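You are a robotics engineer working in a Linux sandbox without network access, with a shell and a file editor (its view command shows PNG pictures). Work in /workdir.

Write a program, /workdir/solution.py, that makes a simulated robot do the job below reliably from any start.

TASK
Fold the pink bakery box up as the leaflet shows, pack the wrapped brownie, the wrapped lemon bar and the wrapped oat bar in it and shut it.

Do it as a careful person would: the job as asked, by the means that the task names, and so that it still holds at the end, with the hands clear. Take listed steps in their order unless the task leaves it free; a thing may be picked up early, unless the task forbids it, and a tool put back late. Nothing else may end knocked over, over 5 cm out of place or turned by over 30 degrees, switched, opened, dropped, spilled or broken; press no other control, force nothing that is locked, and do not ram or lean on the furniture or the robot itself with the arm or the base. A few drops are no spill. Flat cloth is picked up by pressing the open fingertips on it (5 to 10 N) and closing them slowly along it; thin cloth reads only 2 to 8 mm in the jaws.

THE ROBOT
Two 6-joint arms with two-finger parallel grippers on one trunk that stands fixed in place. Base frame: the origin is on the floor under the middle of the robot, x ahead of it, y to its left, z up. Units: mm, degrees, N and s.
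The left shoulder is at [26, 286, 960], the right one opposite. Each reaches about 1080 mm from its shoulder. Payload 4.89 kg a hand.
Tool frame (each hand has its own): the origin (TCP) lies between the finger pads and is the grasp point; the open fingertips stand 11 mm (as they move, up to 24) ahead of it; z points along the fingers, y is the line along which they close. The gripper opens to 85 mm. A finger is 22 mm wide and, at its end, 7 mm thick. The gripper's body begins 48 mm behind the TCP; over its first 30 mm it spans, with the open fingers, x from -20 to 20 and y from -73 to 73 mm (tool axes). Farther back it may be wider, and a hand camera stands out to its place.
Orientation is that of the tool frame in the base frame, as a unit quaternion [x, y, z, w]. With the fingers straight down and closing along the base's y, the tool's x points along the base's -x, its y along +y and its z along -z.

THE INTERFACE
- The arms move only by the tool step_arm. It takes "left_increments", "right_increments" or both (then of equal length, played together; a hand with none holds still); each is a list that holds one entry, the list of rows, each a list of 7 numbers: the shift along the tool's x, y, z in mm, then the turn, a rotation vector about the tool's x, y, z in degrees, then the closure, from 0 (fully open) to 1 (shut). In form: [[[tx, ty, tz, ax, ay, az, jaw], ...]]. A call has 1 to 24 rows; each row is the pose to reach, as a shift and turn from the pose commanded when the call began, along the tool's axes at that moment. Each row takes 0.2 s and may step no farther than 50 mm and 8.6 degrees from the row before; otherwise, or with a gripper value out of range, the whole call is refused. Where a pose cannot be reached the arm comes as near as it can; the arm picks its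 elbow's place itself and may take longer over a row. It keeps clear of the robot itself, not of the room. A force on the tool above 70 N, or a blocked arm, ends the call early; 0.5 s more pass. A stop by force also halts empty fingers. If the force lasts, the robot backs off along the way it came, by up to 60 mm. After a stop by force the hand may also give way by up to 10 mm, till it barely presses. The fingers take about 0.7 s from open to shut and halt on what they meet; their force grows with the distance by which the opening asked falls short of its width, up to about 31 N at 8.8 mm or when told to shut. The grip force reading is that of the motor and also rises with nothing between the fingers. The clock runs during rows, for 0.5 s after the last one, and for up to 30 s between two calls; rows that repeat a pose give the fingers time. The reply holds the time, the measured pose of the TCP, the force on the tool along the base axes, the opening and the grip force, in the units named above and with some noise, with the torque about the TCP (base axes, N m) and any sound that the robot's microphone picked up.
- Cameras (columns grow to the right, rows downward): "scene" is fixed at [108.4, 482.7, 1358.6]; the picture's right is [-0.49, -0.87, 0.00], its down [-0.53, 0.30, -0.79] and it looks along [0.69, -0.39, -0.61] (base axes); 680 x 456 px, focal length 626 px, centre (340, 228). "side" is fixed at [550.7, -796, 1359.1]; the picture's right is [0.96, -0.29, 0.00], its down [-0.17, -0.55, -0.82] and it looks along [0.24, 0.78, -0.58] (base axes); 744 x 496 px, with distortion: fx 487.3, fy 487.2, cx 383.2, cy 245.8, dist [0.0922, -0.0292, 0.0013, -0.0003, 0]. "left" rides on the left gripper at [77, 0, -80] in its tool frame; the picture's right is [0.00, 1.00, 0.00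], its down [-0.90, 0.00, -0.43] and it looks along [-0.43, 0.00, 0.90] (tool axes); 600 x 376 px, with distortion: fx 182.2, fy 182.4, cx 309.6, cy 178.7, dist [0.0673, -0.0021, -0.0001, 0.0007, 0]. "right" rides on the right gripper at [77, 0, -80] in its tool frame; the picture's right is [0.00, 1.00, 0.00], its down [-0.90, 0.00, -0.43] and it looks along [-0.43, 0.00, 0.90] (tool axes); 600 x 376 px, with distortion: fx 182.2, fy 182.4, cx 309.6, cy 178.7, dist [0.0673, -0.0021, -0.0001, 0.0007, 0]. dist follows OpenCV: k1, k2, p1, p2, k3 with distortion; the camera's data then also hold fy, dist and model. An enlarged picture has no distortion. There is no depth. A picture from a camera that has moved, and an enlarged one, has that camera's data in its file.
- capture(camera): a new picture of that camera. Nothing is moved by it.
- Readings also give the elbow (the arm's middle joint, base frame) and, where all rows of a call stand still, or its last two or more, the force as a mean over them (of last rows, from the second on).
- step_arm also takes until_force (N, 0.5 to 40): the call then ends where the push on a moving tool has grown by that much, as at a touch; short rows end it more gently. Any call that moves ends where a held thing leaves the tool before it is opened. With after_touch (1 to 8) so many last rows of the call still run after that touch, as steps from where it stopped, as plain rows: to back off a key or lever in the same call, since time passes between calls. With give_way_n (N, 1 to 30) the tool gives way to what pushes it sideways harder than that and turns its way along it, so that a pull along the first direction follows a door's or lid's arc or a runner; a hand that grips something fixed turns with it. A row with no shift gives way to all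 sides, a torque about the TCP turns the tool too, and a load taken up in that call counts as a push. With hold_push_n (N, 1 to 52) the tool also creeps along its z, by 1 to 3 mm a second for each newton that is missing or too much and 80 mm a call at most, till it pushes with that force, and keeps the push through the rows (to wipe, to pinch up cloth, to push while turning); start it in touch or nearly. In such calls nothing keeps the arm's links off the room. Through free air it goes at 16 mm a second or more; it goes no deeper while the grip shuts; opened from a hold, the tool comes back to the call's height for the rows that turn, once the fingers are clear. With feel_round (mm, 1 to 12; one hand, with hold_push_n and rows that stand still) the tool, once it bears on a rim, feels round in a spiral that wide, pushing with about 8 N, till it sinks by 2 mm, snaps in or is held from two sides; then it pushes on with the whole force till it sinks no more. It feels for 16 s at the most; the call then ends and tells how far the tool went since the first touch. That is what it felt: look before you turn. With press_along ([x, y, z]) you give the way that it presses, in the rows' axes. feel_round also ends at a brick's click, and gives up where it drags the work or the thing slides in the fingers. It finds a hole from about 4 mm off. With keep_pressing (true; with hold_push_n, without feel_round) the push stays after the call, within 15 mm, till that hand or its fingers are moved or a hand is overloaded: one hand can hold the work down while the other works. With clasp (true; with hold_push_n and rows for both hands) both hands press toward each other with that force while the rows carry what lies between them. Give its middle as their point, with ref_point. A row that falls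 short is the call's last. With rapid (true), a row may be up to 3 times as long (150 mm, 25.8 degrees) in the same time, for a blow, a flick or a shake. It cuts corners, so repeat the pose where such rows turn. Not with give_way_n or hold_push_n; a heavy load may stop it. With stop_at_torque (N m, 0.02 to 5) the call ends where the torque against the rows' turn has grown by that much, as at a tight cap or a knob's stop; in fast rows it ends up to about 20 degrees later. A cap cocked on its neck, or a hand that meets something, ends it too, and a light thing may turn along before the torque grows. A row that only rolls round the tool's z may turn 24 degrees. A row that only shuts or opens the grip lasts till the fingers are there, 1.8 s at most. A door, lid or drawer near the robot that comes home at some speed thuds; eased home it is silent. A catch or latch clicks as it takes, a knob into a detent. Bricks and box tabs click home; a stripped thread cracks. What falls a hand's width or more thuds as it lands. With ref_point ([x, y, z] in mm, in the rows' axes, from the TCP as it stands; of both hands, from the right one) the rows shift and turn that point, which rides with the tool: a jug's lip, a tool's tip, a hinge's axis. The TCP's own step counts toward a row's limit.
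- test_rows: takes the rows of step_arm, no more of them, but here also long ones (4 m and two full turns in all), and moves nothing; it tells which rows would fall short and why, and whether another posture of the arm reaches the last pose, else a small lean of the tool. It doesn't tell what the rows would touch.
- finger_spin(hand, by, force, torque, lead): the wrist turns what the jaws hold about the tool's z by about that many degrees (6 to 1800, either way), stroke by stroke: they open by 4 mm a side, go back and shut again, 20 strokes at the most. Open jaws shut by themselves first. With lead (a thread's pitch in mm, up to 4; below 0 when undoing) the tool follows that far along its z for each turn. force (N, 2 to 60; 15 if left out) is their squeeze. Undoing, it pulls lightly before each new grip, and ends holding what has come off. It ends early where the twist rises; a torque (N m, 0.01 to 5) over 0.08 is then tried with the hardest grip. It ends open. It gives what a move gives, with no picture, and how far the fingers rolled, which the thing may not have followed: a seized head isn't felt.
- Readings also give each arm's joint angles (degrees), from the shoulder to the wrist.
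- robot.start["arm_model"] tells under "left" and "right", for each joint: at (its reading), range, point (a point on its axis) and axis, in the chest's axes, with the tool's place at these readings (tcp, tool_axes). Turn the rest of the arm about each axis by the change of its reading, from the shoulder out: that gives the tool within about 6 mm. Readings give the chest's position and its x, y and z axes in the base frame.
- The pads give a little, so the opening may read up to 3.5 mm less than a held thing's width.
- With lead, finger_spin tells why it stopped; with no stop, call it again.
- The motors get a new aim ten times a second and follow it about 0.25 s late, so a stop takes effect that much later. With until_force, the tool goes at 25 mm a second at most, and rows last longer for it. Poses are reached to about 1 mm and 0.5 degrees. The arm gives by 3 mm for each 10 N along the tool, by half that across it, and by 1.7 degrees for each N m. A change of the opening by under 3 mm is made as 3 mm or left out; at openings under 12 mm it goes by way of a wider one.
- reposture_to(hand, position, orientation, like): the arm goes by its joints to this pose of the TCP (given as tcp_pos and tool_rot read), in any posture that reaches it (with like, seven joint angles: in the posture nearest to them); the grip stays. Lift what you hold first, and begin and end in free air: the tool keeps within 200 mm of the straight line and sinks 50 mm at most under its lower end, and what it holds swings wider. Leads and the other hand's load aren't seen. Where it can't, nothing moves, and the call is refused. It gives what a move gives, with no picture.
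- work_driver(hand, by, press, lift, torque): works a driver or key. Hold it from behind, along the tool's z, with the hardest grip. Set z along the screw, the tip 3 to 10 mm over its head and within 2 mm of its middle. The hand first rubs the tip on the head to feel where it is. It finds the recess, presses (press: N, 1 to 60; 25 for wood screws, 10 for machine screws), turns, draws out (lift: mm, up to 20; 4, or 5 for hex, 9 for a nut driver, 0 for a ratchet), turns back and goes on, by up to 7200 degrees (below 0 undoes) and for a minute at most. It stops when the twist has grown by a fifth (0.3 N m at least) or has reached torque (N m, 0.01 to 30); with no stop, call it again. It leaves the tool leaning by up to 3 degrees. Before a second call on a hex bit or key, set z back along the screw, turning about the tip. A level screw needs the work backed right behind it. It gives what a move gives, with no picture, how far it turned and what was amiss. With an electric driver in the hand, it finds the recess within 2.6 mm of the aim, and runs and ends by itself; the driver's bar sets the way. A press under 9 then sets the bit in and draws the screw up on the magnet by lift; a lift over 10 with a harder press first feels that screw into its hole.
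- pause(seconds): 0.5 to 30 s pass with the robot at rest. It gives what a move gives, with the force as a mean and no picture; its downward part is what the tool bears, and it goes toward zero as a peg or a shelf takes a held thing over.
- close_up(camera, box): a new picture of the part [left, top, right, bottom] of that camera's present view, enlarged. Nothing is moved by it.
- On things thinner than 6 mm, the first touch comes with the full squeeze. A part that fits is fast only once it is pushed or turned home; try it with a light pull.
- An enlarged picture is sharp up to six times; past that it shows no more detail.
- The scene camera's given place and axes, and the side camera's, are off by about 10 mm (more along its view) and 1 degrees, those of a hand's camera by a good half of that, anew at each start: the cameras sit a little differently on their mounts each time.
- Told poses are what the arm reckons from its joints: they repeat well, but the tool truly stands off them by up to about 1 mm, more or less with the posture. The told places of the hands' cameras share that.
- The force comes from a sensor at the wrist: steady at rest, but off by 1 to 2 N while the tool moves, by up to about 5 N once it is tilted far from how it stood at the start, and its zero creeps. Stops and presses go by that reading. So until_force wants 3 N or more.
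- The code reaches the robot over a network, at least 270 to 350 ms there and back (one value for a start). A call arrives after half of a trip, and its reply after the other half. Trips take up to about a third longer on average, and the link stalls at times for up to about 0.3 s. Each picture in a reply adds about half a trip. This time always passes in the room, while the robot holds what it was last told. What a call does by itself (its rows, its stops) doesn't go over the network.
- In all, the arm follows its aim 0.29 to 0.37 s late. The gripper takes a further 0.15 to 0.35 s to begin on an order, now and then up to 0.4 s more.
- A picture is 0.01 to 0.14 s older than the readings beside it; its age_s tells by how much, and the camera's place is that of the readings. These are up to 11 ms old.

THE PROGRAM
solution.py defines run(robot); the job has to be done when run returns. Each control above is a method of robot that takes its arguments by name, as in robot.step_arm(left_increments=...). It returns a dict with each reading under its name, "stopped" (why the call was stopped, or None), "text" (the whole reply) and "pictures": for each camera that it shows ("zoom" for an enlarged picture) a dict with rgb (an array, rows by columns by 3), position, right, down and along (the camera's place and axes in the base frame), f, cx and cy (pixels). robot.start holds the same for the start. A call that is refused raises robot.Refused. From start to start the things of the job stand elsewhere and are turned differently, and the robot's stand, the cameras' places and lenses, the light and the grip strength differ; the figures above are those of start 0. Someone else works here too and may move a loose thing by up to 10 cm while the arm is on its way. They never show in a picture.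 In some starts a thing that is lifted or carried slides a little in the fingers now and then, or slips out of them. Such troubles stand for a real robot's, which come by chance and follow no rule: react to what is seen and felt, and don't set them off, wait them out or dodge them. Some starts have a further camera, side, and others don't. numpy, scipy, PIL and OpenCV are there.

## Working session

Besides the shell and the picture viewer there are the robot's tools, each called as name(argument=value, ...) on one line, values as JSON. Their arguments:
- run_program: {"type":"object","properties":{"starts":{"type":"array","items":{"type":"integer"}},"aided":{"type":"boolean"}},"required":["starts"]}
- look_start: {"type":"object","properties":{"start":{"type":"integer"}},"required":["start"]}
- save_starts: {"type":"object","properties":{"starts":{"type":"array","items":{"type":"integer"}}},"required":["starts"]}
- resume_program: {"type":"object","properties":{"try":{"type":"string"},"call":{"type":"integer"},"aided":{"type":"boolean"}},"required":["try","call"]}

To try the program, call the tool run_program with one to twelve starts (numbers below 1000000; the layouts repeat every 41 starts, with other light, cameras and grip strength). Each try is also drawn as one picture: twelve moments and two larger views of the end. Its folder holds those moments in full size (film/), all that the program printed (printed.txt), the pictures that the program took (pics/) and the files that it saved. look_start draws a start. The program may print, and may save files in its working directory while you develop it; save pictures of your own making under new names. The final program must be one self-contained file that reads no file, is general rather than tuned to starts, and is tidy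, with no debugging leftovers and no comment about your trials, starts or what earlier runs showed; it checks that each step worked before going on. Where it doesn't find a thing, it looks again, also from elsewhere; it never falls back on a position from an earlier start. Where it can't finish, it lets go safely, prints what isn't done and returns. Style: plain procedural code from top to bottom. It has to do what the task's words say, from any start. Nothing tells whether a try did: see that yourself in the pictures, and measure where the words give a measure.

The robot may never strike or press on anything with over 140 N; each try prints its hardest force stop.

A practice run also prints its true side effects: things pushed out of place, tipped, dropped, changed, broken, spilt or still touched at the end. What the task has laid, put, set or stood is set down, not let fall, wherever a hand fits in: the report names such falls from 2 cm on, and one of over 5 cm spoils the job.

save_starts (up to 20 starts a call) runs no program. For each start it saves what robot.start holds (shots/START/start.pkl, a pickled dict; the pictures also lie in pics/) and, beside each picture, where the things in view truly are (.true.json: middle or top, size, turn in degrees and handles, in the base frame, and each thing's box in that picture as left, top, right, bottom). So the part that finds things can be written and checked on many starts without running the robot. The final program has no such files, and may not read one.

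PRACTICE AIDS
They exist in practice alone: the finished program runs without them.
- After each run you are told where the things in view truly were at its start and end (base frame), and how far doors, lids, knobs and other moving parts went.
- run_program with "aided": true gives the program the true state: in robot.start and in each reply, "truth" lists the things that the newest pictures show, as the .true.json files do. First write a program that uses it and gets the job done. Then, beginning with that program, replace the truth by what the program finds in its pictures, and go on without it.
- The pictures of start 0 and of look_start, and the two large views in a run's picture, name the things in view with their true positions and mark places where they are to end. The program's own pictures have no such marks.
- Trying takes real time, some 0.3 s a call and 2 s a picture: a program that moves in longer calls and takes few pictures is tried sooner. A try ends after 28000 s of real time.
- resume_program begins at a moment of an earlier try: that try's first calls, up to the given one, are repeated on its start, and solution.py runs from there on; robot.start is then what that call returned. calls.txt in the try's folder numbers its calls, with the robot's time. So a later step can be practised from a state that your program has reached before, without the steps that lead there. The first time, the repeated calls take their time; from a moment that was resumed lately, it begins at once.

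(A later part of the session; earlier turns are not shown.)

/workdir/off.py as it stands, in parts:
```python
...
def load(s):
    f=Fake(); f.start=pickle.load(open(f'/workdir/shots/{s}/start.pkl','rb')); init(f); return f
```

```bash
cd /workdir; cat src/z_hook.py; echo ------; cat dev/r.py; echo ------; cat dev/st.py
```

```text
# ================================================================ DEV HOOK
from PIL import Image
import pickle
TR={}; TOLD={}
def _truth(r):
    for t in r.get('truth') or []: TR[t['name'].replace('pink bakery box ','')]=dict(t,t=r.get('time'))
def _angles():
    o={k:t['now'] for k,t in TR.items() if 'now' in t and abs(t['now']-TOLD.get(k,0))>1.2}
    TOLD.update(o)
    return ' '.join(''.join(w[0] for w in k.split()).upper()+f'={v:.0f}' for k,v in o.items())
def _extra(r):
    s=' | '.join(l for l in r['text'].split('\n') if not l.startswith(('time','left_','right_','chest','left joints','right joints')))
    return s.replace('the force on the tool changed by as much as was asked','touch').replace('the held thing left the tool; the commanded pose is now the measured one','LEFT')[:state.get('w',60)]
import sys
def _where():
    f=sys._getframe(2); n=[]
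    while f and len(n)<4: n.append(f.f_code.co_name); f=f.f_back
    return [x for x in n if x not in ('move','_move','press','<genexpr>')][:2]
_note,_move,_capture,_fit,_pause=note,move,capture,fit_box,pause
def note(r):
    _truth(r); state['last']=r; return _note(r)
def _rep(hs,w,goal=None):
    r=state['last']; s=f"[{state['robot']._n} {r['time']:.0f}s {w[0]}]"
    for h in hs:
        s+=f" {h[0].upper()}{np.round(tip_of(h),1).tolist()}".replace(', ',',')
        if goal and goal[h][-1][0] is not None:
            e=measured(h)[0]-goal[h][-1][0]
            if np.abs(e).max()>2: s+=f" e={np.round(e@box_frame()[1]).astype(int).tolist()}".replace(', ',',')
        s+=f" F={np.round(force_on(h),1).tolist()} g={gap_of(h)}/{r.get(h+'_grasp_force')}".replace(', ',',')
    print(s,_extra(r),_angles())
def move(paths,*a,**k):
    w=_where()
    try: return _move(paths,*a,**k)
    finally:
        if 'last' in state and (w[0] not in ('travel','release','hold_down') or state['last']['stopped'] and 'left the' not in state['last']['text'] or 'reach' in state['last']['text'] or 'hold_push_n' in k): _rep(paths,w,paths)
def pause(s):
    _pause(s); _rep(HANDS,['pause'])
NP=[0]
def capture(hand):
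    r=state['robot'].capture(camera=hand); _truth(r); NP[0]+=1
    p=r['pictures'][hand]; pickle.dump((p,hand,dict(known),state['mirror'],r.get('truth'),_where()),open(f'c{NP[0]:02d}.pkl','wb'))
    return dict(classify(p,hand),n=NP[0])
def true_place():
    b=TR.get('pink bakery box')
    if not b: return None
    c=vec(*b['centre']); a=known['heading']+wrap(b['yaw']+90-known['heading'],180)
    return vec(c[0],c[1],a)
def fit_box(pics,names):
    q=_fit(pics,names); t=true_place()
    cr={n:round(known[n]) for n in names if n in PANELS}
    print(f"fit#{[p['n'] for p in pics]} q={q:.2f} {np.round(box_place(),1).tolist()} err={None if t is None else np.round(box_place()-t,1).tolist()}",cr or '',np.round([known[n] for n in names if ' shift ' in n or ' turn ' in n],1).tolist() or '',_angles())
    p=pics[-1]; im=cv2.resize(p['rgb'],None,fx=2,fy=2,interpolation=cv2.INTER_CUBIC)
    for o in box_outlines(p): cv2.polylines(im,[np.round((o*2+.5)*8).astype(np.int32)],True,(0,255,0),1,cv2.LINE_AA,3)
    Image.fromarray(im).save(f"f{p['n']:02d}.jpg",quality=85)
    return q
_find=find_bars
def find_bars(pic,*a):
    bars=_find(pic,*a); T=[np.r_[t['centre'][:2],t['yaw']] for n,t in TR.items() if n.startswith('wrapped')]
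    o=''
    for b in bars:
        o+=f' {np.round(b).astype(int).tolist()}'
        if T:
            e=min(T,key=lambda t:np.hypot(*(t-b)[:2])); o+=f"e({b[0]-e[0]:.0f},{b[1]-e[1]:.0f},{wrap(b[2]-e[2],180):.0f})"
    print(f"bars#{pic['n']}",o); return bars
def snap(name,at=(0,0,30),size=400,cam='side'):
    rb=state['robot']; c=state.setdefault('cams',{}).get(cam) or rb.start.get('pictures',{}).get(cam)
    if c is None: c=rb.capture(camera=cam)['pictures'][cam]
    state['cams'][cam]=c
    d=to_world(at)-c['position']; z=d@c['along']
    u=c['cx']+c['f']*(d@c['right'])/z; v=c['cy']+c['f']*(d@c['down'])/z; w=size/2*c['f']/z
    H,W=c['rgb'].shape[:2]
    try: r=rb.close_up(camera=cam,box=[int(max(0,u-w)),int(max(0,v-w*.67)),int(min(W,u+w)),int(min(H,v+w*.67))])
    except Exception as e: print('snap',e); return
    _truth(r); NP[0]+=1; Image.fromarray(r['pictures']['zoom']['rgb']).save(f"s{NP[0]:02d}_{name}.png"); print('snap',name,_angles())
def true_bars():
    print('true bars',{n.split()[1]:(np.round(to_box(t['centre'])).tolist(),round(wrap(t['yaw']-known['heading'],180)),t.get('tilt')) for n,t in TR.items() if n.startswith('wrapped')})
------
def run(robot):
    global BAR_GRIP
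    begin(robot); state['w']=200
    pics=find_blank()
    find_loose_bars(3,pics)
    print('in the way',[in_the_way(b) for b in state['bars']],'tilts',[needed_tilt(b) for b in state['bars']])
    for b in state['bars']:
        if in_the_way(b): print('spot',free_spot(b))
    for b,BAR_GRIP in zip(state['bars'],(39.0,38.0,36.0)):
        try:
            shift_bar(b)
        except Missed as e:
            let_go(e)
    arrange()
    calibrate()
    look()
------
U,W=X,Y
def own(h): return -W if h==S['F'] else W
def azimuth(R): return np.degrees(np.arctan2(-R[1,0],-R[0,0]))
def travel(h,q,z=130):
    p,R,j=S[h]
    up=V(p[0],p[1],max(p[2],740+z)); over=V(q[0][0],q[0][1],max(q[0][2],740+z))
    way=[(up,R,j),(over,q[1],q[2]),q]
    if abs(azimuth(R)-azimuth(q[1]))>100:
        way.insert(1,((up+over)/2,rot(Z,(azimuth(R)+azimuth(q[1]))/2)@frame(-Z,-X),q[2]))
    go({h:way},quiet=True)
def hold(h,u,v,z0=3,tilt=30,gap=45,n=35):
    z=lean(own(h),tilt)
    travel(h,pose(V(u,v,z0+17),z,own(h),gap))
    go({h:[pose(V(u,v,z0+5),z,own(h),gap)]},mm=6,quiet=True)
    go({h:[(None,None,None)]*6},hold_push_n=n,keep_pressing=True,press_along=list(S[h][1].T@-Z))
def park(h):
    travel(h,pose(own(h)*330+V(-60,0,200),-Z,own(h),45),150)
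def drag(c,vdir):
    F,K=S['F'],S['K']
    spots={F:V(0,-30,0),K:V(0,210,0)}
    at=lambda h,z: pose(spots[h]+Z*z,-Z,own(h),70)
    for h in spots: rise(h,130)
    go({h:[at(h,130),at(h,6)] for h in spots},quiet=True)
    go({h:[(None,None,None)]*5 for h in spots},hold_push_n=12)
    zs={h:S[h][0][2] for h in spots}
    set_box(c,vdir)
    end={h:at(h,0) for h in spots}
    for h in spots: end[h][0][2]=zs[h]
    go({h:[end[h],end[h]] for h in spots},mm=8,deg=2.5,hold_push_n=12)
    go({h:[(S[h][0]+Z*40,None,None)] for h in spots},mm=20,quiet=True)
def arc(hinge,out,r,a):
    a=np.radians(a)
    return hinge+(out*np.cos(a)+Z*np.sin(a))*r+(out*np.sin(a)-Z*np.cos(a))*1.5
def pry(h,hinge,out,length,cam,load=6,end=50,steps=None):
    z=lean(out,6); gap=45
    at=lambda p: pose(p,z,cam,gap,-out)
    edge=hinge+out*length-Z*1.5
    travel(h,at(edge+out*7+Z*8),90)
    go({h:[at(edge+out*7-Z*2.5)]},mm=1.5,until_force=3.5)
    dz=local(tip(h))[2]-gap/2*np.sin(np.radians(6))
    print('floor',dz)
    go({h:[at(edge+out*7+Z*(dz+0.3))]},quiet=True)
    go({h:[at(edge-out*6+Z*(dz+0.3))]},mm=1.2,until_force=4)
    off=(local(tip(h))-edge)@out+gap/2
    print('edge',off)
    shift=out*off+Z*(dz+0.3)
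    go({h:[at(edge+shift-out*load)]*3},mm=2)
    for lo,hi in steps or [(0,end)]:
        go({h:[at(arc(hinge+shift,out,length-load,a)) for a in np.arange(lo+2.5,hi+1,2.5)]})
    go({h:[at(arc(hinge+shift,out,length+10,end))]},mm=5)
def push_over(h,hinge,out,length,cam,start,end,under=10,rest=3,gap=45,late_gap=25,fine=2):
    z=lean(out,6)
    at=lambda p,g=gap: pose(p,z,cam,g,-out)
    def tip_at(a):
        p=arc(hinge,out,length,a)+z*under if a<84 else arc(hinge,out,length-under,a)
        p[2]=max(p[2],2.5); return p
    on=lambda a: at(tip_at(a),np.interp(a,[60,110],[gap,late_gap]))
    first=tip_at(start)+out*10
    go({h:[at(first+out*6+Z*45),at(first+out*6),at(first)]},mm=20,quiet=True)
    go({h:[on(a) for a in np.arange(start,end-9,5)]+[on(a) for a in np.arange(end-10,end+0.1,fine)]},mm=12)
    wait(rest,[h])
    back=min(85,end-45)
    go({h:[on(a) for a in np.arange(end,back,-12)]+[at(tip_at(back)+out*22,late_gap),at(tip_at(back)+out*22+Z*55,late_gap)]},mm=20)
def ear(h,su,sv,end=155,r=45,depth=33,gap=7,rest=4):
    hinge=V(su*91.4,sv*83.2,depth)
    def at(a,g,du=0,dz=0):
        d=sv*W*np.cos(np.radians(a))-su*U*np.sin(np.radians(a))
        return pose(hinge+d*r+V(su*du,0,dz),-Z,su*d,g)
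    travel(h,at(0,45,9),110)
    go({h:[at(0,gap,9)]*4+[at(0,gap)]+[at(a,gap) for a in np.linspace(0,end,21)]},mm=7)
    wait(rest,[h])
    go({h:[at(a,gap) for a in np.linspace(end,90,10)]+[at(90,24)]*3+[at(90,24,0,70)]},mm=20)
def front_wall(h):
    hinge=V(0,-86.6,1.5); out=-W; cam=-U
    pry(h,V(0,-142,1.5),out,54,cam,load=4,end=50,steps=[(0,20),(20,35),(35,42.5),(42.5,50)])
    snap('pry','side',world(0,-80,20),400)
    z=lean(out,6); at=lambda p: pose(p,z,cam,45,W)
    tip_at=lambda a: arc(hinge,out,105,a)+z*14
    first=tip_at(10)+out*16; first[2]=4
    go({h:[at(first+Z*70),at(first)]},mm=20,quiet=True)
    go({h:[at(np.maximum(tip_at(a),V(-999,-999,4))) for a in np.arange(10,61,5)]})
    go({h:[at(np.maximum(tip_at(a),V(-999,-999,4))) for a in np.arange(60,96,5)]+[at(V(0,-62,86))]},mm=8)
    go({h:[at(V(0,-95,92)),at(V(0,-130,85)),at(V(0,-165,70)),at(V(0,-175,110))]},mm=20)
def roll_over(h):
    cam=-U
    at=lambda v,z,tilt,g: pose(V(0,v,z),lean(-W,tilt),cam,g,-W)
    travel(h,at(-180,46,32,30),120)
    go({h:[at(-147,46,32,30),at(-135,55,32,30),at(-120,63,32,30),at(-102,68,30,30),at(-88,69,28,30)]},mm=5)
    snap('a','side',world(0,-80,40),250)
    go({h:[at(-81,68,22,30),at(-75,63,16,30)]},mm=2.5,deg=2.5)
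    go({h:[at(-72,56,10,28),at(-70,50,5,26)]},mm=2.5,deg=2.5)
    snap('b','side',world(0,-80,40),250)
    go({h:[at(-70,42,0,22)]},mm=2.5,deg=2.5)
    go({h:[at(-71,32,0,19)]},mm=2.5)
    go({h:[at(-72,22,0,17)]},mm=2.5)
    go({h:[at(-73,12,0,16)]},mm=2.5)
    go({h:[pose(V(0,-83.3,12),-Z,cam,0)]*6})
    snap('sq','side',world(0,-80,40),250)
    go({h:[pose(V(0,-83.3,14),-Z,cam,30)]*4+[pose(V(0,-83.3,110),-Z,cam,30)]},mm=25)

def flap_and_lift(F,K):
    hinge=V(0,302.7,1.5); z=lean(W,6)
    pry(K,hinge,W,44.3,-U)
    at=lambda p,g: pose(p,z,-U,g,-W)
    def tip_at(a):
        p=arc(hinge,W,44.3,a)+z*10 if a<84 else arc(hinge,W,34.3,a); p[2]=max(p[2],2.5); return p
    first=tip_at(19)+W*10
    go({K:[at(first+W*6+Z*45,45),at(first+W*6,45)]},mm=20,quiet=True)
    go({K:[at(tip_at(a),np.interp(a,[60,90],[45,25])) for a in np.arange(19,110,5)]},mm=12)
    def held(a,f,g,up=0):
        d=rot(U,a+f)@W
        return pose(V(0,86.6,1.5)+rot(U,a)@V(0,216.1,0)+d*(22+up),-d,-U,g)
    go({K:[held(0,90,10)]*2+[held(0,90,0)]*4},mm=5)
    hold(F,0,0)
    go({K:[held(a,90-a/2,0) for a in np.arange(3,61,3)]})
    wait(3,[K])
    go({K:[held(a,60,0) for a in np.arange(60,27,-4)]+[held(28,60,60)]*5+[held(28,60,60,50)]},mm=20)
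def shut(F,K):
    back=V(0,86.6,1.5); top=V(0,86.6,54.5)
    hold(F,0,-75,58,tilt=45,n=20)
    at=lambda p,t,g: pose(p,lean(W,t),-U,g,W)
    out=lambda a: arc(V(0,0,0),W,0,a)/1.5
    first=lambda a: at(arc(back,W,np.interp(a,[45,90],[193,135]),a)+out(a)*5,45,0)
    def second(l):
        p=arc(top,W,80,90+l)+out(90+l)*np.interp(l,[0,45],[4,-0.5])
        t=min(45,np.degrees(np.arccos(min(1,(88.3+np.interp(l,[45,62],[8,0])-p[1])/85))))
        return at(p,t,85)
    travel(K,at(V(0,330,50),45,0),200)
    go({K:[first(a) for a in np.arange(12,91,6)]+[second(0)]*3+[second(l) for l in np.arange(5,56,5)]},mm=15)
    snap('l55','side',world(0,0,80),400)
    go({F:[(S[F][0]+V(0,-30*S['m'],20),None,None)]},mm=10,quiet=True)
    z=lean(-W,12); face=V(0,np.cos(np.radians(12)),np.sin(np.radians(12)))
    hinge=top+rot(U,90+66)@V(0,163.1,0)
    guide=lambda f: pose(arc(hinge,W,44.3,156+f)+z*14-face*11,z,-W,0)
    g0=guide(45); go({F:[(g0[0]-S['B']@W*25,g0[1],g0[2])]},quiet=True)
    go({K:[second(l) for l in np.arange(57,66.1,3)]})
    go({F:[g0]+[guide(f) for f in np.arange(50,76,5)]},mm=8)
    snap('f75','side',world(0,0,80),330)
    go({F:[guide(f) for f in np.arange(80,103,4)]})
    snap('f100','side',world(0,0,80),330)
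    go({K:[second(l) for l in np.arange(68,82.1,1.5)]})
    snap('l82','side',world(0,0,80),330)
    go({F:[(S[F][0]+V(0,-25*S['m'],30),None,None)]},mm=10,quiet=True)
    go({K:[second(l) for l in np.arange(83,97.1,1.5)]})
    travel(F,pose(V(0,-50,70),lean(-W,20),-W,0),110)
    go({F:[(None,None,None)]*10},hold_push_n=15,press_along=list(S[F][1].T@-Z))
    snap('press','side',world(0,0,80),330)
    rise(K,200); rise(F,200)
```

```bash
cd /workdir; sed -n '/^def roll_over/,/^def [a-z_]*(/p' runs/016_start14/solution.py; echo ----016 run; sed -n '/^def run/,$p' runs/016_start14/solution.py; echo ----017; sed -n '/^def run/,$p' runs/017_start14/solution.py; echo ---020; sed -n '/^def run/,$p' runs/020_start14/solution.py; echo ---021; sed -n '/^def run/,$p' runs/021_start14/solution.py; echo ---024;  sed -n '/^def run/,$p' runs/024_start14/solution.py; ls runs
```

```text
def roll_over(h):
    hinge=V(0,-86.6,1.5); out=-W; cam=-U
    at=lambda p,g: pose(p,-Z,cam,g,-W)
    raise_=[arc(hinge,out,109.4,a)-Z*14-W*9 for a in np.arange(35,91,5)]
    travel(h,at(raise_[0]-W*8,56),130)
    go({h:[at(p,56) for p in raise_]})
    def tip_at(f,r=38):
        f=np.radians(f)
        return V(0,-86.6+6.7*np.sin(f/2)+r*np.sin(f)-1.5*np.cos(f)-6*max(0,np.cos(f)),54.5+6.7*np.cos(f/2)+r*np.cos(f)+1.5*np.sin(f))
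    def q(f):
        p=tip_at(f); return at(p,p[1]+89+np.interp(f,[90,125],[12,0]) if f>90 else 56)
    for lo,hi in ((0,50),(50,90),(90,130),(130,160),(160,180)):
        go({h:[q(f) for f in np.arange(lo+5,hi+1,5)]})
        if hi in (90,130): snap(f'roll{hi}','side',world(0,-80,40),250)
    go({h:[pose(V(0,-83.3,14),-Z,cam,0)]*6})
    go({h:[pose(V(0,-83.3,14),-Z,cam,30)]*4+[pose(V(0,-83.3,110),-Z,cam,30)]},mm=25)
def run(robot):
----016 run
def run(robot):
    init(robot); S['m']=1; S['F'],S['K']=F,K='right','left'; truth_box()
    front_wall(F)
    roll_over(F)
    snap('end','side',world(0,-50,20),300); truth_box()
----017
def run(robot):
    init(robot); S['m']=1; S['F'],S['K']=F,K='right','left'; truth_box()
    front_wall(F)
    roll_over(F)
    snap('end','side',world(0,-50,20),300); truth_box()
---020
def run(robot):
    init(robot); S['m']=1; S['F'],S['K']=F,K='right','left'; set_box(V(720,-103.5,0),rot(Z,2)@Y)
    at=lambda u,z,tilt,g: pose(V(u,-83.3,z),lean(-U,tilt),-U,g)
    go({F:[at(0,19,0,15)]*4+[at(-35,18,25,15)]},mm=5,deg=4)
    top=lambda z: pose(V(48,-82,z),lean(W,10),W,0)
    travel(K,top(75),110)
    snap('a','side',world(0,-80,60),300)
    go({K:[top(50)]},mm=2,until_force=5)
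    for n in (12,24):
        go({K:[(None,None,None)]*8},hold_push_n=n,keep_pressing=True,press_along=list(S[K][1].T@-Z))
    go({F:[at(-35,18,25,0)]*6})
    snap('b','side',world(0,-80,40),250)
    go({F:[at(-35,18,25,30)]*5})
    rise(K,120)
    snap('end','side',world(0,-50,20),300); print(angles()); truth_box()
---021
def run(robot):
    init(robot); S['m']=1; S['F'],S['K']=F,K='right','left'; set_box(V(723,-105,0),rot(Z,0.8)@Y)
    park(K)
    for su in (-1,1):
        hold(F,-su*20,190)
        pry(K,V(su*87.1,250,1.5),su*U,44.4,W)
        push_over(K,V(su*87.1,255,1.5),su*U,44.4,W,19,168,rest=8)
    snap('wings','side',world(0,200,20),400); truth_box()
    park(K); hold(F,0,175)
    pry(K,V(0,302.7,1.5),W,44.3,-U)
    push_over(K,V(0,302.7,1.5),W,44.3,-U,19,182,rest=10,late_gap=20)
    snap('flap','side',world(0,200,20),400); truth_box()
    hold(F,0,0)
    lift_lid(K)
    snap('lift','side',world(0,200,20),400); truth_box()
    travel(K,pose(V(0,320,130),lean(W,6),-U,70,-W))
    push_over(K,V(0,86.6,1.5),W,216,-U,14,96,under=16,rest=8,gap=70,late_gap=70)
    snap('up','side',world(0,100,80),500); truth_box()
---024
def run(robot):
    init(robot); S['m']=1; S['F'],S['K']=F,K='right','left'; set_box(V(724.5,-105,0),rot(Z,0.3)@Y)
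    park(K); hold(F,0,185)
    flap_and_lift(F,K)
    snap('lift','side',world(0,100,80),500); print(angles()); truth_box()
    shut(F,K)
    snap('end','side',world(0,0,60),330); print(angles()); wait(20); snap('end','side',world(0,0,60),330); print(angles()); truth_box()
003_start6
004_start14
005_start14
006_start14
007_start14
008_start14
009_start14
010_start14
011_start14
012_start14
013_start14
014_start14
015_start14
016_start14
017_start14
018_start14
019_start14
020_start14
021_start14
022_start14
023_start14
024_start14
025_start12
025_start31
025_start35
025_start7
```

```bash
cd /workdir; for r in 013 014 015; do echo ---$r; sed -n '/^def run/,$p' runs/${r}_start14/solution.py; done; sed -n '/^def front_wall/,/^def [a-z_]*(/p' runs/017_start14/solution.py; echo; cat runs/025_start35/printed.txt | cut -c1-220 | head -90
```

```text
---013
def run(robot):
    init(robot); truth_box(); F,K=S['F'],S['K']
    drag(V(700,-100,740),Y)
    snap('drag','side',world(0,0,0),600); truth_box()
    hold(K,15,30)
    pry(F,V(-91.4,-10,1.5),-U,53.3,-W,steps=[(0,10),(10,20),(20,35),(35,50)])
    snap('near','side',world(-60,0,20),300); truth_box()
    rise(F,100)
    pry(F,V(91.4,-10,1.5),U,53.3,-W,steps=[(0,10),(10,20),(20,35),(35,50)])
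    snap('far','side',world(60,0,20),300); truth_box()
---014
def run(robot):
    init(robot); S['m']=1; S['F'],S['K']=F,K='right','left'; truth_box()
    print(S['model']['right']['range'])
    push_over(F,V(91.4,-30,1.5),U,53.3,-W,19,138,rest=3)
    snap('far','side',world(0,0,20),400); truth_box()
    rise(F,100)
    go({F:[pose(V(-160,-30,100),lean(-U,6),-W,45,U)]},quiet=True)
    push_over(F,V(-91.4,-30,1.5),-U,53.3,-W,19,138,rest=20)
    snap('near','side',world(0,0,20),400); truth_box()
    ear(F,-1,-1)
    snap('ear1','side',world(0,-50,20),300); truth_box()
    ear(F,1,-1,gap=0)
    snap('ear2','side',world(0,-50,20),300); truth_box()
---015
def run(robot):
    init(robot); S['m']=1; S['F'],S['K']=F,K='right','left'; truth_box()
    rise(F,120)
    hold(K,-20,30)
    push_over(F,V(91.4,-30,1.5),U,53.3,-W,19,142,rest=10)
    hold(K,20,30)
    travel(F,pose(V(-160,-30,100),lean(-U,6),-W,45,U))
    push_over(F,V(-91.4,-30,1.5),-U,53.3,-W,19,142,rest=10)
    snap('sides','side',world(0,0,20),400); truth_box()
    hold(F,0,-115); 
    ear(K,-1,1); ear(K,1,1)
    hold(K,0,125)
    ear(F,-1,-1); ear(F,1,-1)
    snap('ears','side',world(0,0,20),400); truth_box()
    park(F); hold(K,0,20)
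    front_wall(F)
    roll_over(F)
    snap('end','side',world(0,-50,20),300); truth_box()
def front_wall(h):
    hinge=V(0,-86.6,1.5); out=-W; cam=-U
    pry(h,V(0,-142,1.5),out,54,cam,load=4,end=50,steps=[(0,20),(20,35),(35,42.5),(42.5,50)])
    snap('pry','side',world(0,-80,20),400)
    z=lean(out,6); at=lambda p: pose(p,z,cam,45,W)
    tip_at=lambda a: arc(hinge,out,105,a)+z*14
    first=tip_at(10)+out*16; first[2]=4
    go({h:[at(first+Z*70),at(first)]},mm=20,quiet=True)
    go({h:[at(np.maximum(tip_at(a),V(-999,-999,4))) for a in np.arange(10,61,5)]})
    go({h:[at(np.maximum(tip_at(a),V(-999,-999,4))) for a in np.arange(60,96,5)]})
    go({h:[at(tip_at(a)) for a in np.arange(90,34,-8)]+[at(tip_at(35)+out*15),at(tip_at(35)+out*15+Z*70)]},mm=20)
def roll_over(h):

fit#[1, 2] q=1.00 [799.6, -122.8, 142.3] err=[3.6, 3.2, 0.3]  [0.7, 3.6, 5.1, -0.1, 0.3, 0.0, -2.5, -1.7, -3.3, 0.5, 0.2, -0.3] 
fit#[1, 2] q=0.29 [693.4, -36.6, 320.8] err=[-102.6, 89.4, -1.2]  [2.2, 3.6, -0.8, -0.2, 0.2, -0.2, -3.0, 0.7, -2.7, 0.0, -0.0, 0.1] 
bars#1  [888, 232, 132]e(5,3,2)
bars#2  [834, -398, 98]e(10,8,-2) [676, -322, 166]e(4,6,1)
in the way [True, True, True] tilts [0, 0, 0]
spot [905. 235. 132.]
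spot [ 835. -415.   98.]
spot [ 675. -390.  166.]
bars#3  [884, 228, 132]e(1,-1,2)
[7 11s pick_up] L[329.2,148.0,31.5] F=[0.9,0.0,-0.1] g=64.5/0.2  
[8 13s pick_up] L[329.0,148.0,11.9] F=[-0.7,-0.4,-0.1] g=64.5/0.0  
[9 16s pick_up] L[328.9,147.8,4.8] F=[0.1,0.1,-0.4] g=39.5/1.3  
[10 18s pick_up] L[329.0,147.7,25.2] F=[0.1,-0.1,-1.1] g=39.5/1.2  
[12 21s put_down] L[347.8,135.1,27.3] F=[0.4,-0.7,-0.4] g=39.5/0.9  
[13 24s put_down] L[347.7,135.5,5.1] F=[0.3,-0.8,-0.9] g=39.5/1.2  
[14 26s put_down] L[347.7,135.5,10.1] F=[0.5,-0.6,-0.3] g=64.5/0.0  
[15 28s put_down] L[347.8,135.4,84.7] F=[0.5,0.4,-0.3] g=64.5/0.2  
bars#4  [830, -406, 100]e(6,0,0)
[18 36s pick_up] R[-205.8,-197.2,31.7] F=[-0.2,-0.2,0.2] g=64.5/0.0  
[19 38s pick_up] R[-205.5,-197.4,12.5] F=[0.1,-0.4,0.3] g=64.5/0.0  
[21 44s pick_up] R[-205.5,-197.6,4.9] F=[0.5,-0.3,0.5] g=38.5/0.1  
[22 46s pick_up] R[-205.5,-197.1,24.7] F=[0.5,-0.9,0.2] g=38.5/0.0  
[24 49s put_down] R[-212.9,-202.6,26.6] F=[0.6,-0.4,0.7] g=38.5/0.0  
[25 51s put_down] R[-212.6,-202.7,16.6] e=[0,0,12] F=[0.6,-0.4,-0.2] g=38.5/0.0 stopped in row 6 (right hand): touch; the commanded pose now lies on the row's line, as far along as the tool got 
[26 54s put_down] R[-212.8,-202.7,21.8] F=[0.5,-0.5,0.4] g=64.5/0.1  
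[27 55s put_down] R[-213.1,-202.6,96.9] F=[0.1,-0.8,0.0] g=64.5/0.0  
bars#5  [676, -322, 164]e(4,6,-1)
[30 61s pick_up] R[-232.7,-23.5,32.4] F=[0.1,-0.4,0.2] g=64.5/0.1  
[31 63s pick_up] R[-232.4,-23.5,12.4] F=[0.1,-0.6,0.5] g=64.5/0.1  
[32 66s pick_up] R[-232.5,-23.5,5.5] F=[0.0,-0.4,0.5] g=35.6/1.9  
[33 68s pick_up] R[-232.7,-23.4,25.6] F=[0.4,-0.2,-0.6] g=35.6/2.0  
a bar was not picked up.
[34 70s let_go] L[175.6,312.6,270.9] F=[-0.3,-0.4,-0.2] g=48.4/0.0 R[-232.8,-23.8,87.0] F=[-0.1,-0.4,0.1] g=48.4/0.1  
bars#6  [680, -314, 152]e(5,4,-1)
[37 74s pick_up] R[-223.8,-22.0,31.8] F=[0.6,-0.6,0.3] g=64.5/0.0  
[38 76s pick_up] R[-223.8,-22.2,12.3] F=[0.4,0.3,0.6] g=64.5/0.0  
[39 79s pick_up] R[-224.0,-22.3,5.6] F=[0.3,-0.3,1.1] g=36.4/1.4  
[40 81s pick_up] R[-224.1,-22.3,25.3] F=[0.2,-0.6,-0.7] g=36.4/1.3  
a bar was not picked up.
[41 84s let_go] L[175.9,312.3,270.7] F=[0.2,0.1,-0.5] g=48.4/0.1 R[-224.2,-21.9,86.9] F=[0.2,-0.4,-0.1] g=48.4/0.1  
bars#7  [908, 230, 146]e(4,-6,14)
bars#8  [838, -398, 98]e(10,7,-2) [680, -306, 158]e(3,6,1)
bars#9  [834, -404, 100]e(6,1,0)
[47 95s pick_up] R[-201.9,-199.0,32.8] F=[0.3,-0.6,0.1] g=64.5/0.0  
[48 97s pick_up] R[-202.0,-198.6,12.4] F=[0.1,-0.2,0.2] g=64.5/0.1  
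[50 102s pick_up] R[-201.7,-198.9,4.5] F=[0.1,-0.6,0.2] g=36.4/0.8  
[51 104s pick_up] R[-201.8,-198.6,25.3] F=[0.0,-1.0,-0.6] g=36.4/0.6  
a bar was not picked up.
[52 107s let_go] L[175.8,312.5,270.2] F=[-0.2,-0.9,-0.9] g=48.4/0.0 R[-201.9,-198.7,86.6] F=[0.4,0.0,0.0] g=48.4/0.0  
bars#10  [910, 230, 146]e(6,-6,14)
bars#11  [844, -396, 98]e(7,8,-1) [680, -306, 158]e(3,6,1)
bars#12  [844, -404, 100]e(7,0,1)
[58 119s pick_up] R[-195.6,-206.6,32.3] F=[-0.2,-0.5,0.5] g=64.5/0.1  
[59 121s pick_up] R[-195.7,-207.3,12.3] F=[0.2,-0.4,0.1] g=64.5/0.1  
[60 123s pick_up] R[-195.4,-207.3,5.5] F=[0.4,-0.1,0.5] g=36.4/1.0  
[61 125s pick_up] R[-195.5,-207.0,25.2] F=[-0.0,-0.1,-0.2] g=36.4/0.0  
a bar was not picked up.
[62 128s let_go] L[175.9,312.6,270.3] F=[0.6,-0.2,-0.1] g=48.4/0.0 R[-195.7,-206.9,86.4] F=[-0.1,-0.4,-0.5] g=48.4/0.0  
bars#13  [910, 230, 146]e(6,-6,14)
bars#14  [852, -396, 98]e(9,7,-2) [680, -306, 158]e(3,6,1)
bars#15  [850, -404, 100]e(7,-1,0)
[68 140s pick_up] R[-192.2,-211.5,32.3] F=[0.4,-0.3,0.0] g=64.5/0.0  
[69 142s pick_up] R[-192.0,-212.1,12.4] F=[0.3,-0.0,0.7] g=64.5/0.1  
[70 144s pick_up] R[-192.1,-212.0,5.2] F=[0.7,-0.1,0.6] g=36.9/0.3  
[71 146s pick_up] R[-191.9,-212.1,25.1] F=[0.6,0.1,-0.6] g=36.4/0.1  
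a bar was not picked up.
[72 149s let_go] L[175.6,312.4,270.4] F=[1.2,-0.4,0.0] g=48.4/0.1 R[-191.8,-211.5,86.9] F=[0.7,-0.3,0.0] g=48.4/0.0  
bars#16  [908, 230, 146]e(4,-6,14)
bars#17  [858, -394, 98]e(9,7,-2) [680, -306, 158]e(3,6,1)
bars#18  [856, -402, 100]e(7,-1,0)
[78 161s pick_up] R[-186.3,-214.9,32.8] F=[0.3,-0.3,0.2] g=64.5/0.0  
[79 162s pick_up] R[-186.7,-214.8,12.6] F=[0.3,-0.1,-0.2] g=64.5/0.2  
[80 165s pick_up] R[-186.7,-214.8,5.5] F=[0.2,-0.7,0.6] g=36.4/0.6  
[81 167s pick_up] R[-186.9,-215.1,25.4] F=[0.1,-0.5,-0.9] g=36.4/0.4  
a bar was not picked up.
[82 170s let_go] L[175.7,312.9,270.0] F=[0.4,-0.4,-0.6] g=48.4/0.0 R[-186.9,-215.0,87.2] F=[0.4,-0.8,-0.1] g=48.4/0.0  
bars#19  [910, 230, 146]e(6,-6,14)
bars#20  [858, -394, 98]e(9,8,-2) [680, -306, 158]e(3,6,1)
bars#21  [856, -402, 100]e(7,0,0)
[88 181s pick_up] R[-186.6,-215.2,32.6] F=[0.6,-0.2,0.6] g=64.5/0.1  
[89 183s pick_up] R[-186.7,-214.9,12.5] F=[0.4,-0.4,-0.1] g=64.5/0.2  
[90 186s pick_up] R[-186.8,-215.0,5.8] F=[0.3,-0.0,0.4] g=36.4/0.1  
[91 188s pick_up] R[-186.5,-214.8,25.6] F=[0.3,0.1,-0.4] g=36.4/0.6  
a bar was not picked up.
[92 191s let_go] L[175.9,312.0,269.9] F=[-0.1,0.7,-0.4] g=48.4/0.0 R[-186.7,-214.7,86.7] F=[0.1,-0.3,-0.8] g=48.4/0.0  
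bars#22  [912, 238, 132]e(8,2,0)
bars#23  [866, -392, 98]e(10,7,-2) [680, -306, 158]e(3,6,1)
bars#24  [682, -308, 158]e(5,4,1)
[98 202s pick_up] R[-218.7,-19.8,31.8] F=[0.4,-0.8,-0.4] g=64.5/0.1  
[99 204s pick_up] R[-218.5,-20.1,12.6] F=[0.5,-0.9,0.4] g=64.5/0.0  
```

```bash
cd /workdir; ls runs/025_start35 | head -50; python3 - <<'E'
import json,glob
S=set()
for n in range(40):
    for f in glob.glob(f'shots/{n}/pics/*.true.json'):
        t=json.load(open(f))
        t=t if isinstance(t,list) else t.get('things',t)
        for x in t:
            if 'wrapped' in x['name']: S.add((x['name'],tuple(x.get('size',[]))))
print(S)
t=json.load(open(glob.glob('shots/3/pics/*scene.true.json')[0]))
print(json.dumps(t)[:3000])
E
tail -30 runs/025_start35/printed.txt | cut -c1-250; grep -n "pick_up\|put_down\|slipped" runs/025_start7/printed.txt | cut -c1-200 | head -50
```

```text
c01.pkl
c02.pkl
c03.pkl
c04.pkl
c05.pkl
c06.pkl
c07.pkl
c08.pkl
c09.pkl
c10.pkl
c11.pkl
c12.pkl
c13.pkl
c14.pkl
c15.pkl
c16.pkl
c17.pkl
c18.pkl
c19.pkl
c20.pkl
c21.pkl
c22.pkl
c23.pkl
c24.pkl
c25.pkl
c26.pkl
c27.pkl
c28.pkl
c29.pkl
calls.txt
f02.jpg
film
film.png
pics
printed.txt
solution.py
{('wrapped oat bar', (100.0, 40.0, 18.0)), ('wrapped lemon bar', (100.0, 40.0, 18.0)), ('wrapped brownie', (100.0, 40.0, 18.0))}
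{"time_s": 0.0, "things": [{"name": "pink bakery box", "centre": [743.0, -79.0, 741.0], "size": [183.0, 173.0, 3.0], "yaw": 12.0, "tilt": 0, "foot_top_z": [740.0, 743.0], "box": [334, 194, 408, 239]}, {"name": "wrapped brownie", "centre": [747.0, -396.0, 749.0], "size": [100.0, 40.0, 18.0], "yaw": -3.0, "tilt": 0, "foot_top_z": [740.0, 758.0], "box": [366, 138, 400, 154]}, {"name": "pink bakery box inside", "top": [743.0, -78.0, 743.0], "size": [156.0, 136.0], "yaw": 12.0}, {"name": "wrapped lemon bar", "centre": [904.0, -330.0, 749.0], "size": [100.0, 40.0, 18.0], "yaw": -84.0, "tilt": 0, "foot_top_z": [740.0, 758.0], "box": [321, 140, 338, 164]}, {"name": "wrapped oat bar", "centre": [813.0, 405.0, 749.0], "size": [100.0, 40.0, 18.0], "yaw": -46.0, "tilt": 0, "foot_top_z": [740.0, 758.0], "box": [272, 355, 316, 411]}, {"name": "pink bakery box left lid wing", "centre": [591.0, 118.0, 741.0], "handles": [[573.0, 127.0, 741.0]], "moves": "turns", "axis": [-0.21, 0.98, 0.0], "pivot": [612.0, 119.0, 741.0], "now": 0.0, "shut_open": [90.0, 0.0], "box": [409, 257, 438, 310]}, {"name": "pink bakery box left back ear", "centre": [605.0, 6.0, 741.0], "handles": [[610.0, 31.0, 741.0]], "moves": "turns", "axis": [0.98, 0.21, 0.0], "pivot": [610.0, -22.0, 741.0], "now": 0.0, "shut_open": [90.0, 0.0], "box": [409, 238, 431, 257]}, {"name": "pink bakery box lid", "centre": [697.0, 137.0, 741.0], "moves": "turns", "axis": [0.98, 0.21, 0.0], "pivot": [714.0, 57.0, 741.0], "now": 0.0, "shut_open": [90.0, 0.0], "box": [336, 255, 419, 313]}, {"name": "pink bakery box lid flap", "centre": [676.0, 238.0, 741.0], "handles": [[673.0, 253.0, 741.0]], "moves": "turns", "axis": [0.98, 0.21, 0.0], "pivot": [680.0, 217.0, 741.0], "now": 0.0, "shut_open": [90.0, 0.0], "box": [339, 312, 416, 332]},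 {"name": "pink bakery box back wall", "centre": [720.0, 32.0, 741.0], "moves": "turns", "axis": [0.98, 0.21, 0.0], "pivot": [725.0, 6.0, 741.0], "now": -0.0, "shut_open": [90.0, 0.0], "box": [335, 239, 411, 256]}, {"name": "pink bakery box inner wall", "centre": [779.0, -248.0, 741.0], "handles": [[783.0, -266.0, 741.0]], "moves": "turns", "axis": [-0.98, -0.21, 0.0], "pivot": [774.0, -222.0, 741.0], "now": -0.0, "shut_open": [90.0, 0.0], "box": [335, 169, 397, 180]}, {"name": "pink bakery box left front ear", "centre": [651.0, -214.0, 741.0], "handles": [[666.0, -234.0, 741.0]], "moves": "turns", "axis": [-0.98, -0.21, 0.0], "pivot": [644.0, -185.0, 741.0], "now": -0.0, "shut_open": [90.0, 0.0], "box": [399, 181, 418, 194]}, {"name": "pink bakery box wall top", "centre": [773.0, -219.0, 741.0], "moves": "turns", "axis": [-0.98, -0.21, 0.0], "pivot": [772.0, -216.0, 741.0], "now": -0.0, "shut_open": [90.0, 0.0], "box": [335, 180, 397, 182]}, {"name": "pink bakery box right lid wing", "centre": [802.0, 163.0, 741.0], "handles": [[815.0, 179.0, 741.0]], "moves": "turns", "axis": [0.21, -0.98, 0.0], "pivot": [782.0, 155.0, 741.0], "now": 0.0, "shut_open": [90.0, 0.0], "box": [316, 2
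[99 204s pick_up] R[-218.5,-20.1,12.6] F=[0.5,-0.9,0.4] g=64.5/0.0  
[100 206s pick_up] R[-218.3,-20.3,5.5] F=[0.2,-0.7,1.0] g=34.8/2.7  
[101 208s pick_up] R[-218.5,-20.1,25.0] F=[0.6,-0.0,-0.8] g=34.8/2.9  
a bar was not picked up.
[102 211s let_go] L[175.9,312.6,270.3] F=[0.4,-0.5,-0.2] g=48.4/0.0 R[-218.6,-19.6,86.2] F=[0.2,-0.3,-0.1] g=48.9/0.1  
bars#25  [912, 238, 132]e(8,2,0)
bars#26  [866, -392, 98]e(10,7,-2) [682, -300, 162]e(4,6,3)
bars#27  [682, -302, 158]e(4,4,-1)
[108 222s pick_up] R[-214.1,-16.0,32.5] F=[0.7,0.4,0.4] g=64.5/0.0  
[109 224s pick_up] R[-213.5,-16.3,12.6] F=[0.3,-0.5,0.2] g=64.5/0.1  
[110 227s pick_up] R[-213.3,-16.4,5.5] F=[0.4,-1.0,0.6] g=35.6/2.4  
[111 229s pick_up] R[-213.6,-16.2,25.1] F=[0.3,-0.8,-0.5] g=35.6/1.7  
a bar was not picked up.
[112 232s let_go] L[175.7,312.5,269.9] F=[0.2,0.1,-0.9] g=48.4/0.0 R[-213.7,-16.2,86.3] F=[0.5,-0.9,0.4] g=48.4/0.0  
bars#28  [912, 238, 132]e(8,2,0)
bars#29  [866, -392, 98]e(10,7,-2) [684, -292, 162]e(3,7,3)
Traceback (most recent call last):
  File "solution.py", line 870, in run
    arrange()
    ~~~~~~~^^
  File "solution.py", line 751, in arrange
    clear_bars()
    ~~~~~~~~~~^^
  File "solution.py", line 726, in clear_bars
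    raise Stuck('the bars could not be moved out of the way')
<run_path>.Stuck: the bars could not be moved out of the way
8:[7 11s pick_up] L[2.2,-273.3,32.1] F=[-0.9,-0.6,0.5] g=64.4/0.0  
9:[8 13s pick_up] L[1.9,-273.4,11.4] F=[-0.2,-0.0,0.0] g=64.4/0.1  
10:[9 16s pick_up] L[2.1,-273.3,4.7] F=[-0.4,-0.2,0.6] g=39.6/0.2  
11:[10 17s pick_up] L[1.9,-273.4,24.1] F=[-0.4,-0.3,-0.5] g=39.6/0.6  
12:[12 22s put_down] L[50.1,-368.0,26.9] F=[-1.5,-0.6,0.1] g=39.6/0.8  
13:[13 24s put_down] L[50.0,-368.0,4.4] F=[0.2,-0.4,-0.4] g=40.0/1.1  
14:[14 26s put_down] L[49.9,-368.0,9.2] F=[-0.0,-0.5,-0.1] g=63.5/0.0  
15:[15 28s put_down] L[49.9,-368.2,84.7] F=[-0.8,-0.5,-0.3] g=64.1/0.1  
17:[18 35s pick_up] R[82.5,419.7,31.8] F=[-0.3,-0.3,0.8] g=64.4/0.1  
18:[19 36s pick_up] R[83.0,419.7,11.9] F=[0.5,0.2,1.1] g=64.1/0.1  
19:[21 42s pick_up] R[83.0,419.8,5.2] F=[-0.0,-0.5,1.3] g=38.3/0.4  
20:[22 44s pick_up] R[82.7,419.7,25.3] F=[-0.3,0.1,-0.2] g=38.9/0.6  
21:a bar slipped out of the fingers.
24:[27 54s pick_up] R[331.1,281.7,37.5] F=[0.4,0.2,0.8] g=64.1/0.1  
25:[28 55s pick_up] R[331.3,281.6,16.7] F=[0.1,-0.1,0.7] g=64.1/0.0  
26:[29 58s pick_up] R[334.0,282.1,10.6] F=[-0.1,-0.2,-0.1] g=38.9/5.1  
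27:[30 60s pick_up] R[334.0,282.2,30.4] F=[0.2,-0.4,-0.6] g=38.9/5.6  
28:[32 64s put_down] R[229.9,308.7,33.0] F=[-0.5,0.6,-0.2] g=38.9/5.9  
29:[33 66s put_down] R[230.2,308.8,10.5] F=[1.0,0.7,2.7] g=38.9/5.4  
30:[34 68s put_down] R[227.7,308.4,15.0] F=[0.3,0.3,1.2] g=64.4/0.1  
31:[35 70s put_down] R[228.2,308.3,90.3] F=[0.8,-0.2,0.1] g=64.4/0.0  
```

```bash
cd /workdir; ls runs/025_start35/film runs/025_start35/pics | head -60; for s in 31 12; do grep -n "pick_up\|put_down\|slipped\|picked" runs/025_start$s/printed.txt | cut -c1-140 | head -40; done; sed -n 1,12p runs/025_start35/calls.txt | cut -c1-200
```

```text
runs/025_start35/film:
00_0s.png
01_21s.png
02_34s.png
03_54s.png
04_72s.png
05_87s.png
06_107s.png
07_123s.png
08_149s.png
09_179s.png
10_202s.png
11_237s.png

runs/025_start35/pics:
000_left.json
000_left.png
000_right.json
000_right.png
000_scene.json
000_scene.png
000_side.json
000_side.png
002_left.json
002_left.png
003_right.json
003_right.png
006_left.json
006_left.png
021_right.json
021_right.png
036_right.json
036_right.png
046_right.json
046_right.png
055_left.json
055_left.png
056_right.json
056_right.png
059_right.json
059_right.png
069_left.json
069_left.png
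070_right.json
070_right.png
073_right.json
073_right.png
082_left.json
082_left.png
083_right.json
083_right.png
085_right.json
085_right.png
094_left.json
094_left.png
095_right.json
095_right.png
098_right.json
098_right.png
106_left.json
9:[7 12s pick_up] L[178.3,-239.6,31.9] F=[0.6,-0.1,-0.2] g=64.5/0.0  
10:[8 14s pick_up] L[178.7,-239.9,11.6] F=[-0.3,0.7,-0.7] g=64.5/0.1  
11:[9 16s pick_up] L[178.7,-240.0,5.0] F=[-0.1,-0.1,-0.4] g=39.1/0.0  
12:[10 18s pick_up] L[178.5,-240.1,24.9] F=[-0.2,0.1,-1.0] g=39.1/0.1  
13:a bar was not picked up.
16:[14 27s pick_up] R[-199.1,398.9,31.5] F=[0.7,0.0,0.2] g=64.5/0.2  
17:[15 29s pick_up] R[-198.9,399.1,11.7] F=[0.6,0.1,0.1] g=64.5/0.1  
18:[16 31s pick_up] R[-199.1,399.2,4.9] F=[0.1,0.0,0.7] g=39.1/2.8  
19:[17 33s pick_up] R[-198.9,399.0,24.4] F=[1.1,0.4,-0.7] g=39.1/2.0  
20:[19 37s put_down] R[-201.8,465.6,26.5] F=[-0.1,-0.1,-0.1] g=39.1/2.9  
21:[20 39s put_down] R[-201.9,465.7,4.9] F=[0.3,-0.1,0.3] g=39.1/3.0  
22:[21 42s put_down] R[-201.9,465.7,9.8] F=[0.3,0.0,0.1] g=63.9/0.0  
23:[22 43s put_down] R[-201.9,465.4,84.8] F=[0.0,-0.4,-0.4] g=63.9/0.0  
25:[25 49s pick_up] R[-252.3,319.7,31.8] F=[0.3,0.3,0.1] g=63.9/0.1  
26:[26 51s pick_up] R[-252.2,319.9,11.8] F=[0.5,-0.1,0.8] g=63.9/0.0  
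27:[27 53s pick_up] R[-252.0,320.0,5.0] F=[0.6,-0.1,1.4] g=36.9/2.1  
28:[28 55s pick_up] R[-252.2,320.0,25.0] F=[0.5,-0.8,-0.9] g=36.9/1.5  
29:[30 59s put_down] R[-336.0,436.8,26.9] F=[0.5,0.1,-0.2] g=36.9/1.4  
30:[31 62s put_down] R[-336.1,436.6,5.2] F=[0.2,-0.9,0.0] g=36.9/1.4  
31:[32 64s put_down] R[-336.1,436.6,10.3] F=[0.4,-0.7,-0.1] g=64.8/0.0  
32:[33 66s put_down] R[-336.1,436.9,84.9] F=[0.2,0.4,-1.1] g=64.8/0.1  
8:[7 12s pick_up] L[46.5,451.2,31.8] F=[0.1,-0.2,0.4] g=64.4/0.1  
9:[8 14s pick_up] L[46.4,451.0,11.8] F=[-0.0,-0.4,-0.1] g=64.4/0.0  
10:[10 19s pick_up] L[47.0,451.1,4.6] F=[-0.2,0.5,0.3] g=39.6/1.6  
11:[11 22s pick_up] L[46.9,450.9,24.9] F=[0.5,-0.4,-1.2] g=39.6/1.5  
12:[13 26s put_down] L[54.2,477.7,27.2] F=[-0.2,0.5,-0.7] g=39.6/2.2  
13:[14 28s put_down] L[53.9,477.9,5.0] F=[-0.2,0.4,-0.3] g=39.6/1.0  
14:[15 30s put_down] L[53.9,477.8,9.8] F=[-0.5,0.2,0.5] g=64.4/0.0  
15:[16 32s put_down] L[53.6,477.9,84.4] F=[-0.0,0.3,-0.6] g=64.4/0.0  
17:[19 38s pick_up] R[-176.3,-328.3,32.6] F=[-0.4,0.3,0.2] g=64.4/0.0  
18:[20 40s pick_up] R[-176.2,-328.5,12.3] F=[-0.2,0.4,0.4] g=63.9/0.0  
19:[21 43s pick_up] R[-176.0,-328.4,5.7] F=[-0.1,0.4,0.9] g=37.6/1.1  
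20:[22 45s pick_up] R[-176.3,-328.1,25.4] F=[-0.4,0.1,-1.2] g=37.6/1.4  
21:a bar was not picked up.
24:[26 54s pick_up] R[109.8,-268.6,34.2] F=[0.1,-0.6,0.9] g=64.4/0.1  
25:[27 56s pick_up] R[109.6,-269.0,13.6] F=[-0.1,-0.2,1.1] g=64.4/0.1  
26:[28 59s pick_up] R[109.8,-269.9,6.7] F=[-0.1,-0.1,1.4] g=38.8/9.7  
27:[29 62s pick_up] R[109.7,-269.6,26.4] F=[-0.0,-0.4,-0.6] g=39.3/8.5  
28:[31 66s put_down] R[78.0,-275.8,28.5] F=[-0.1,-0.3,0.5] g=39.3/9.5  
29:[32 69s put_down] R[77.9,-275.7,6.8] F=[-0.0,-0.5,-0.1] g=39.3/9.3  
30:[33 71s put_down] R[77.4,-274.9,11.7] F=[-0.1,-0.5,0.9] g=64.4/0.1  
31:[34 73s put_down] R[77.5,-275.1,86.8] F=[0.1,-0.7,0.4] g=64.4/0.0  
1 2.5 s step_arm
2 2.9 s capture
3 3.4 s capture
4 8.6 s step_arm
5 9.0 s capture
6 11.3 s step_arm
7 13.3 s step_arm
8 15.8 s step_arm
9 17.7 s step_arm
10 19.7 s step_arm
11 21.4 s step_arm
12 23.9 s step_arm
```

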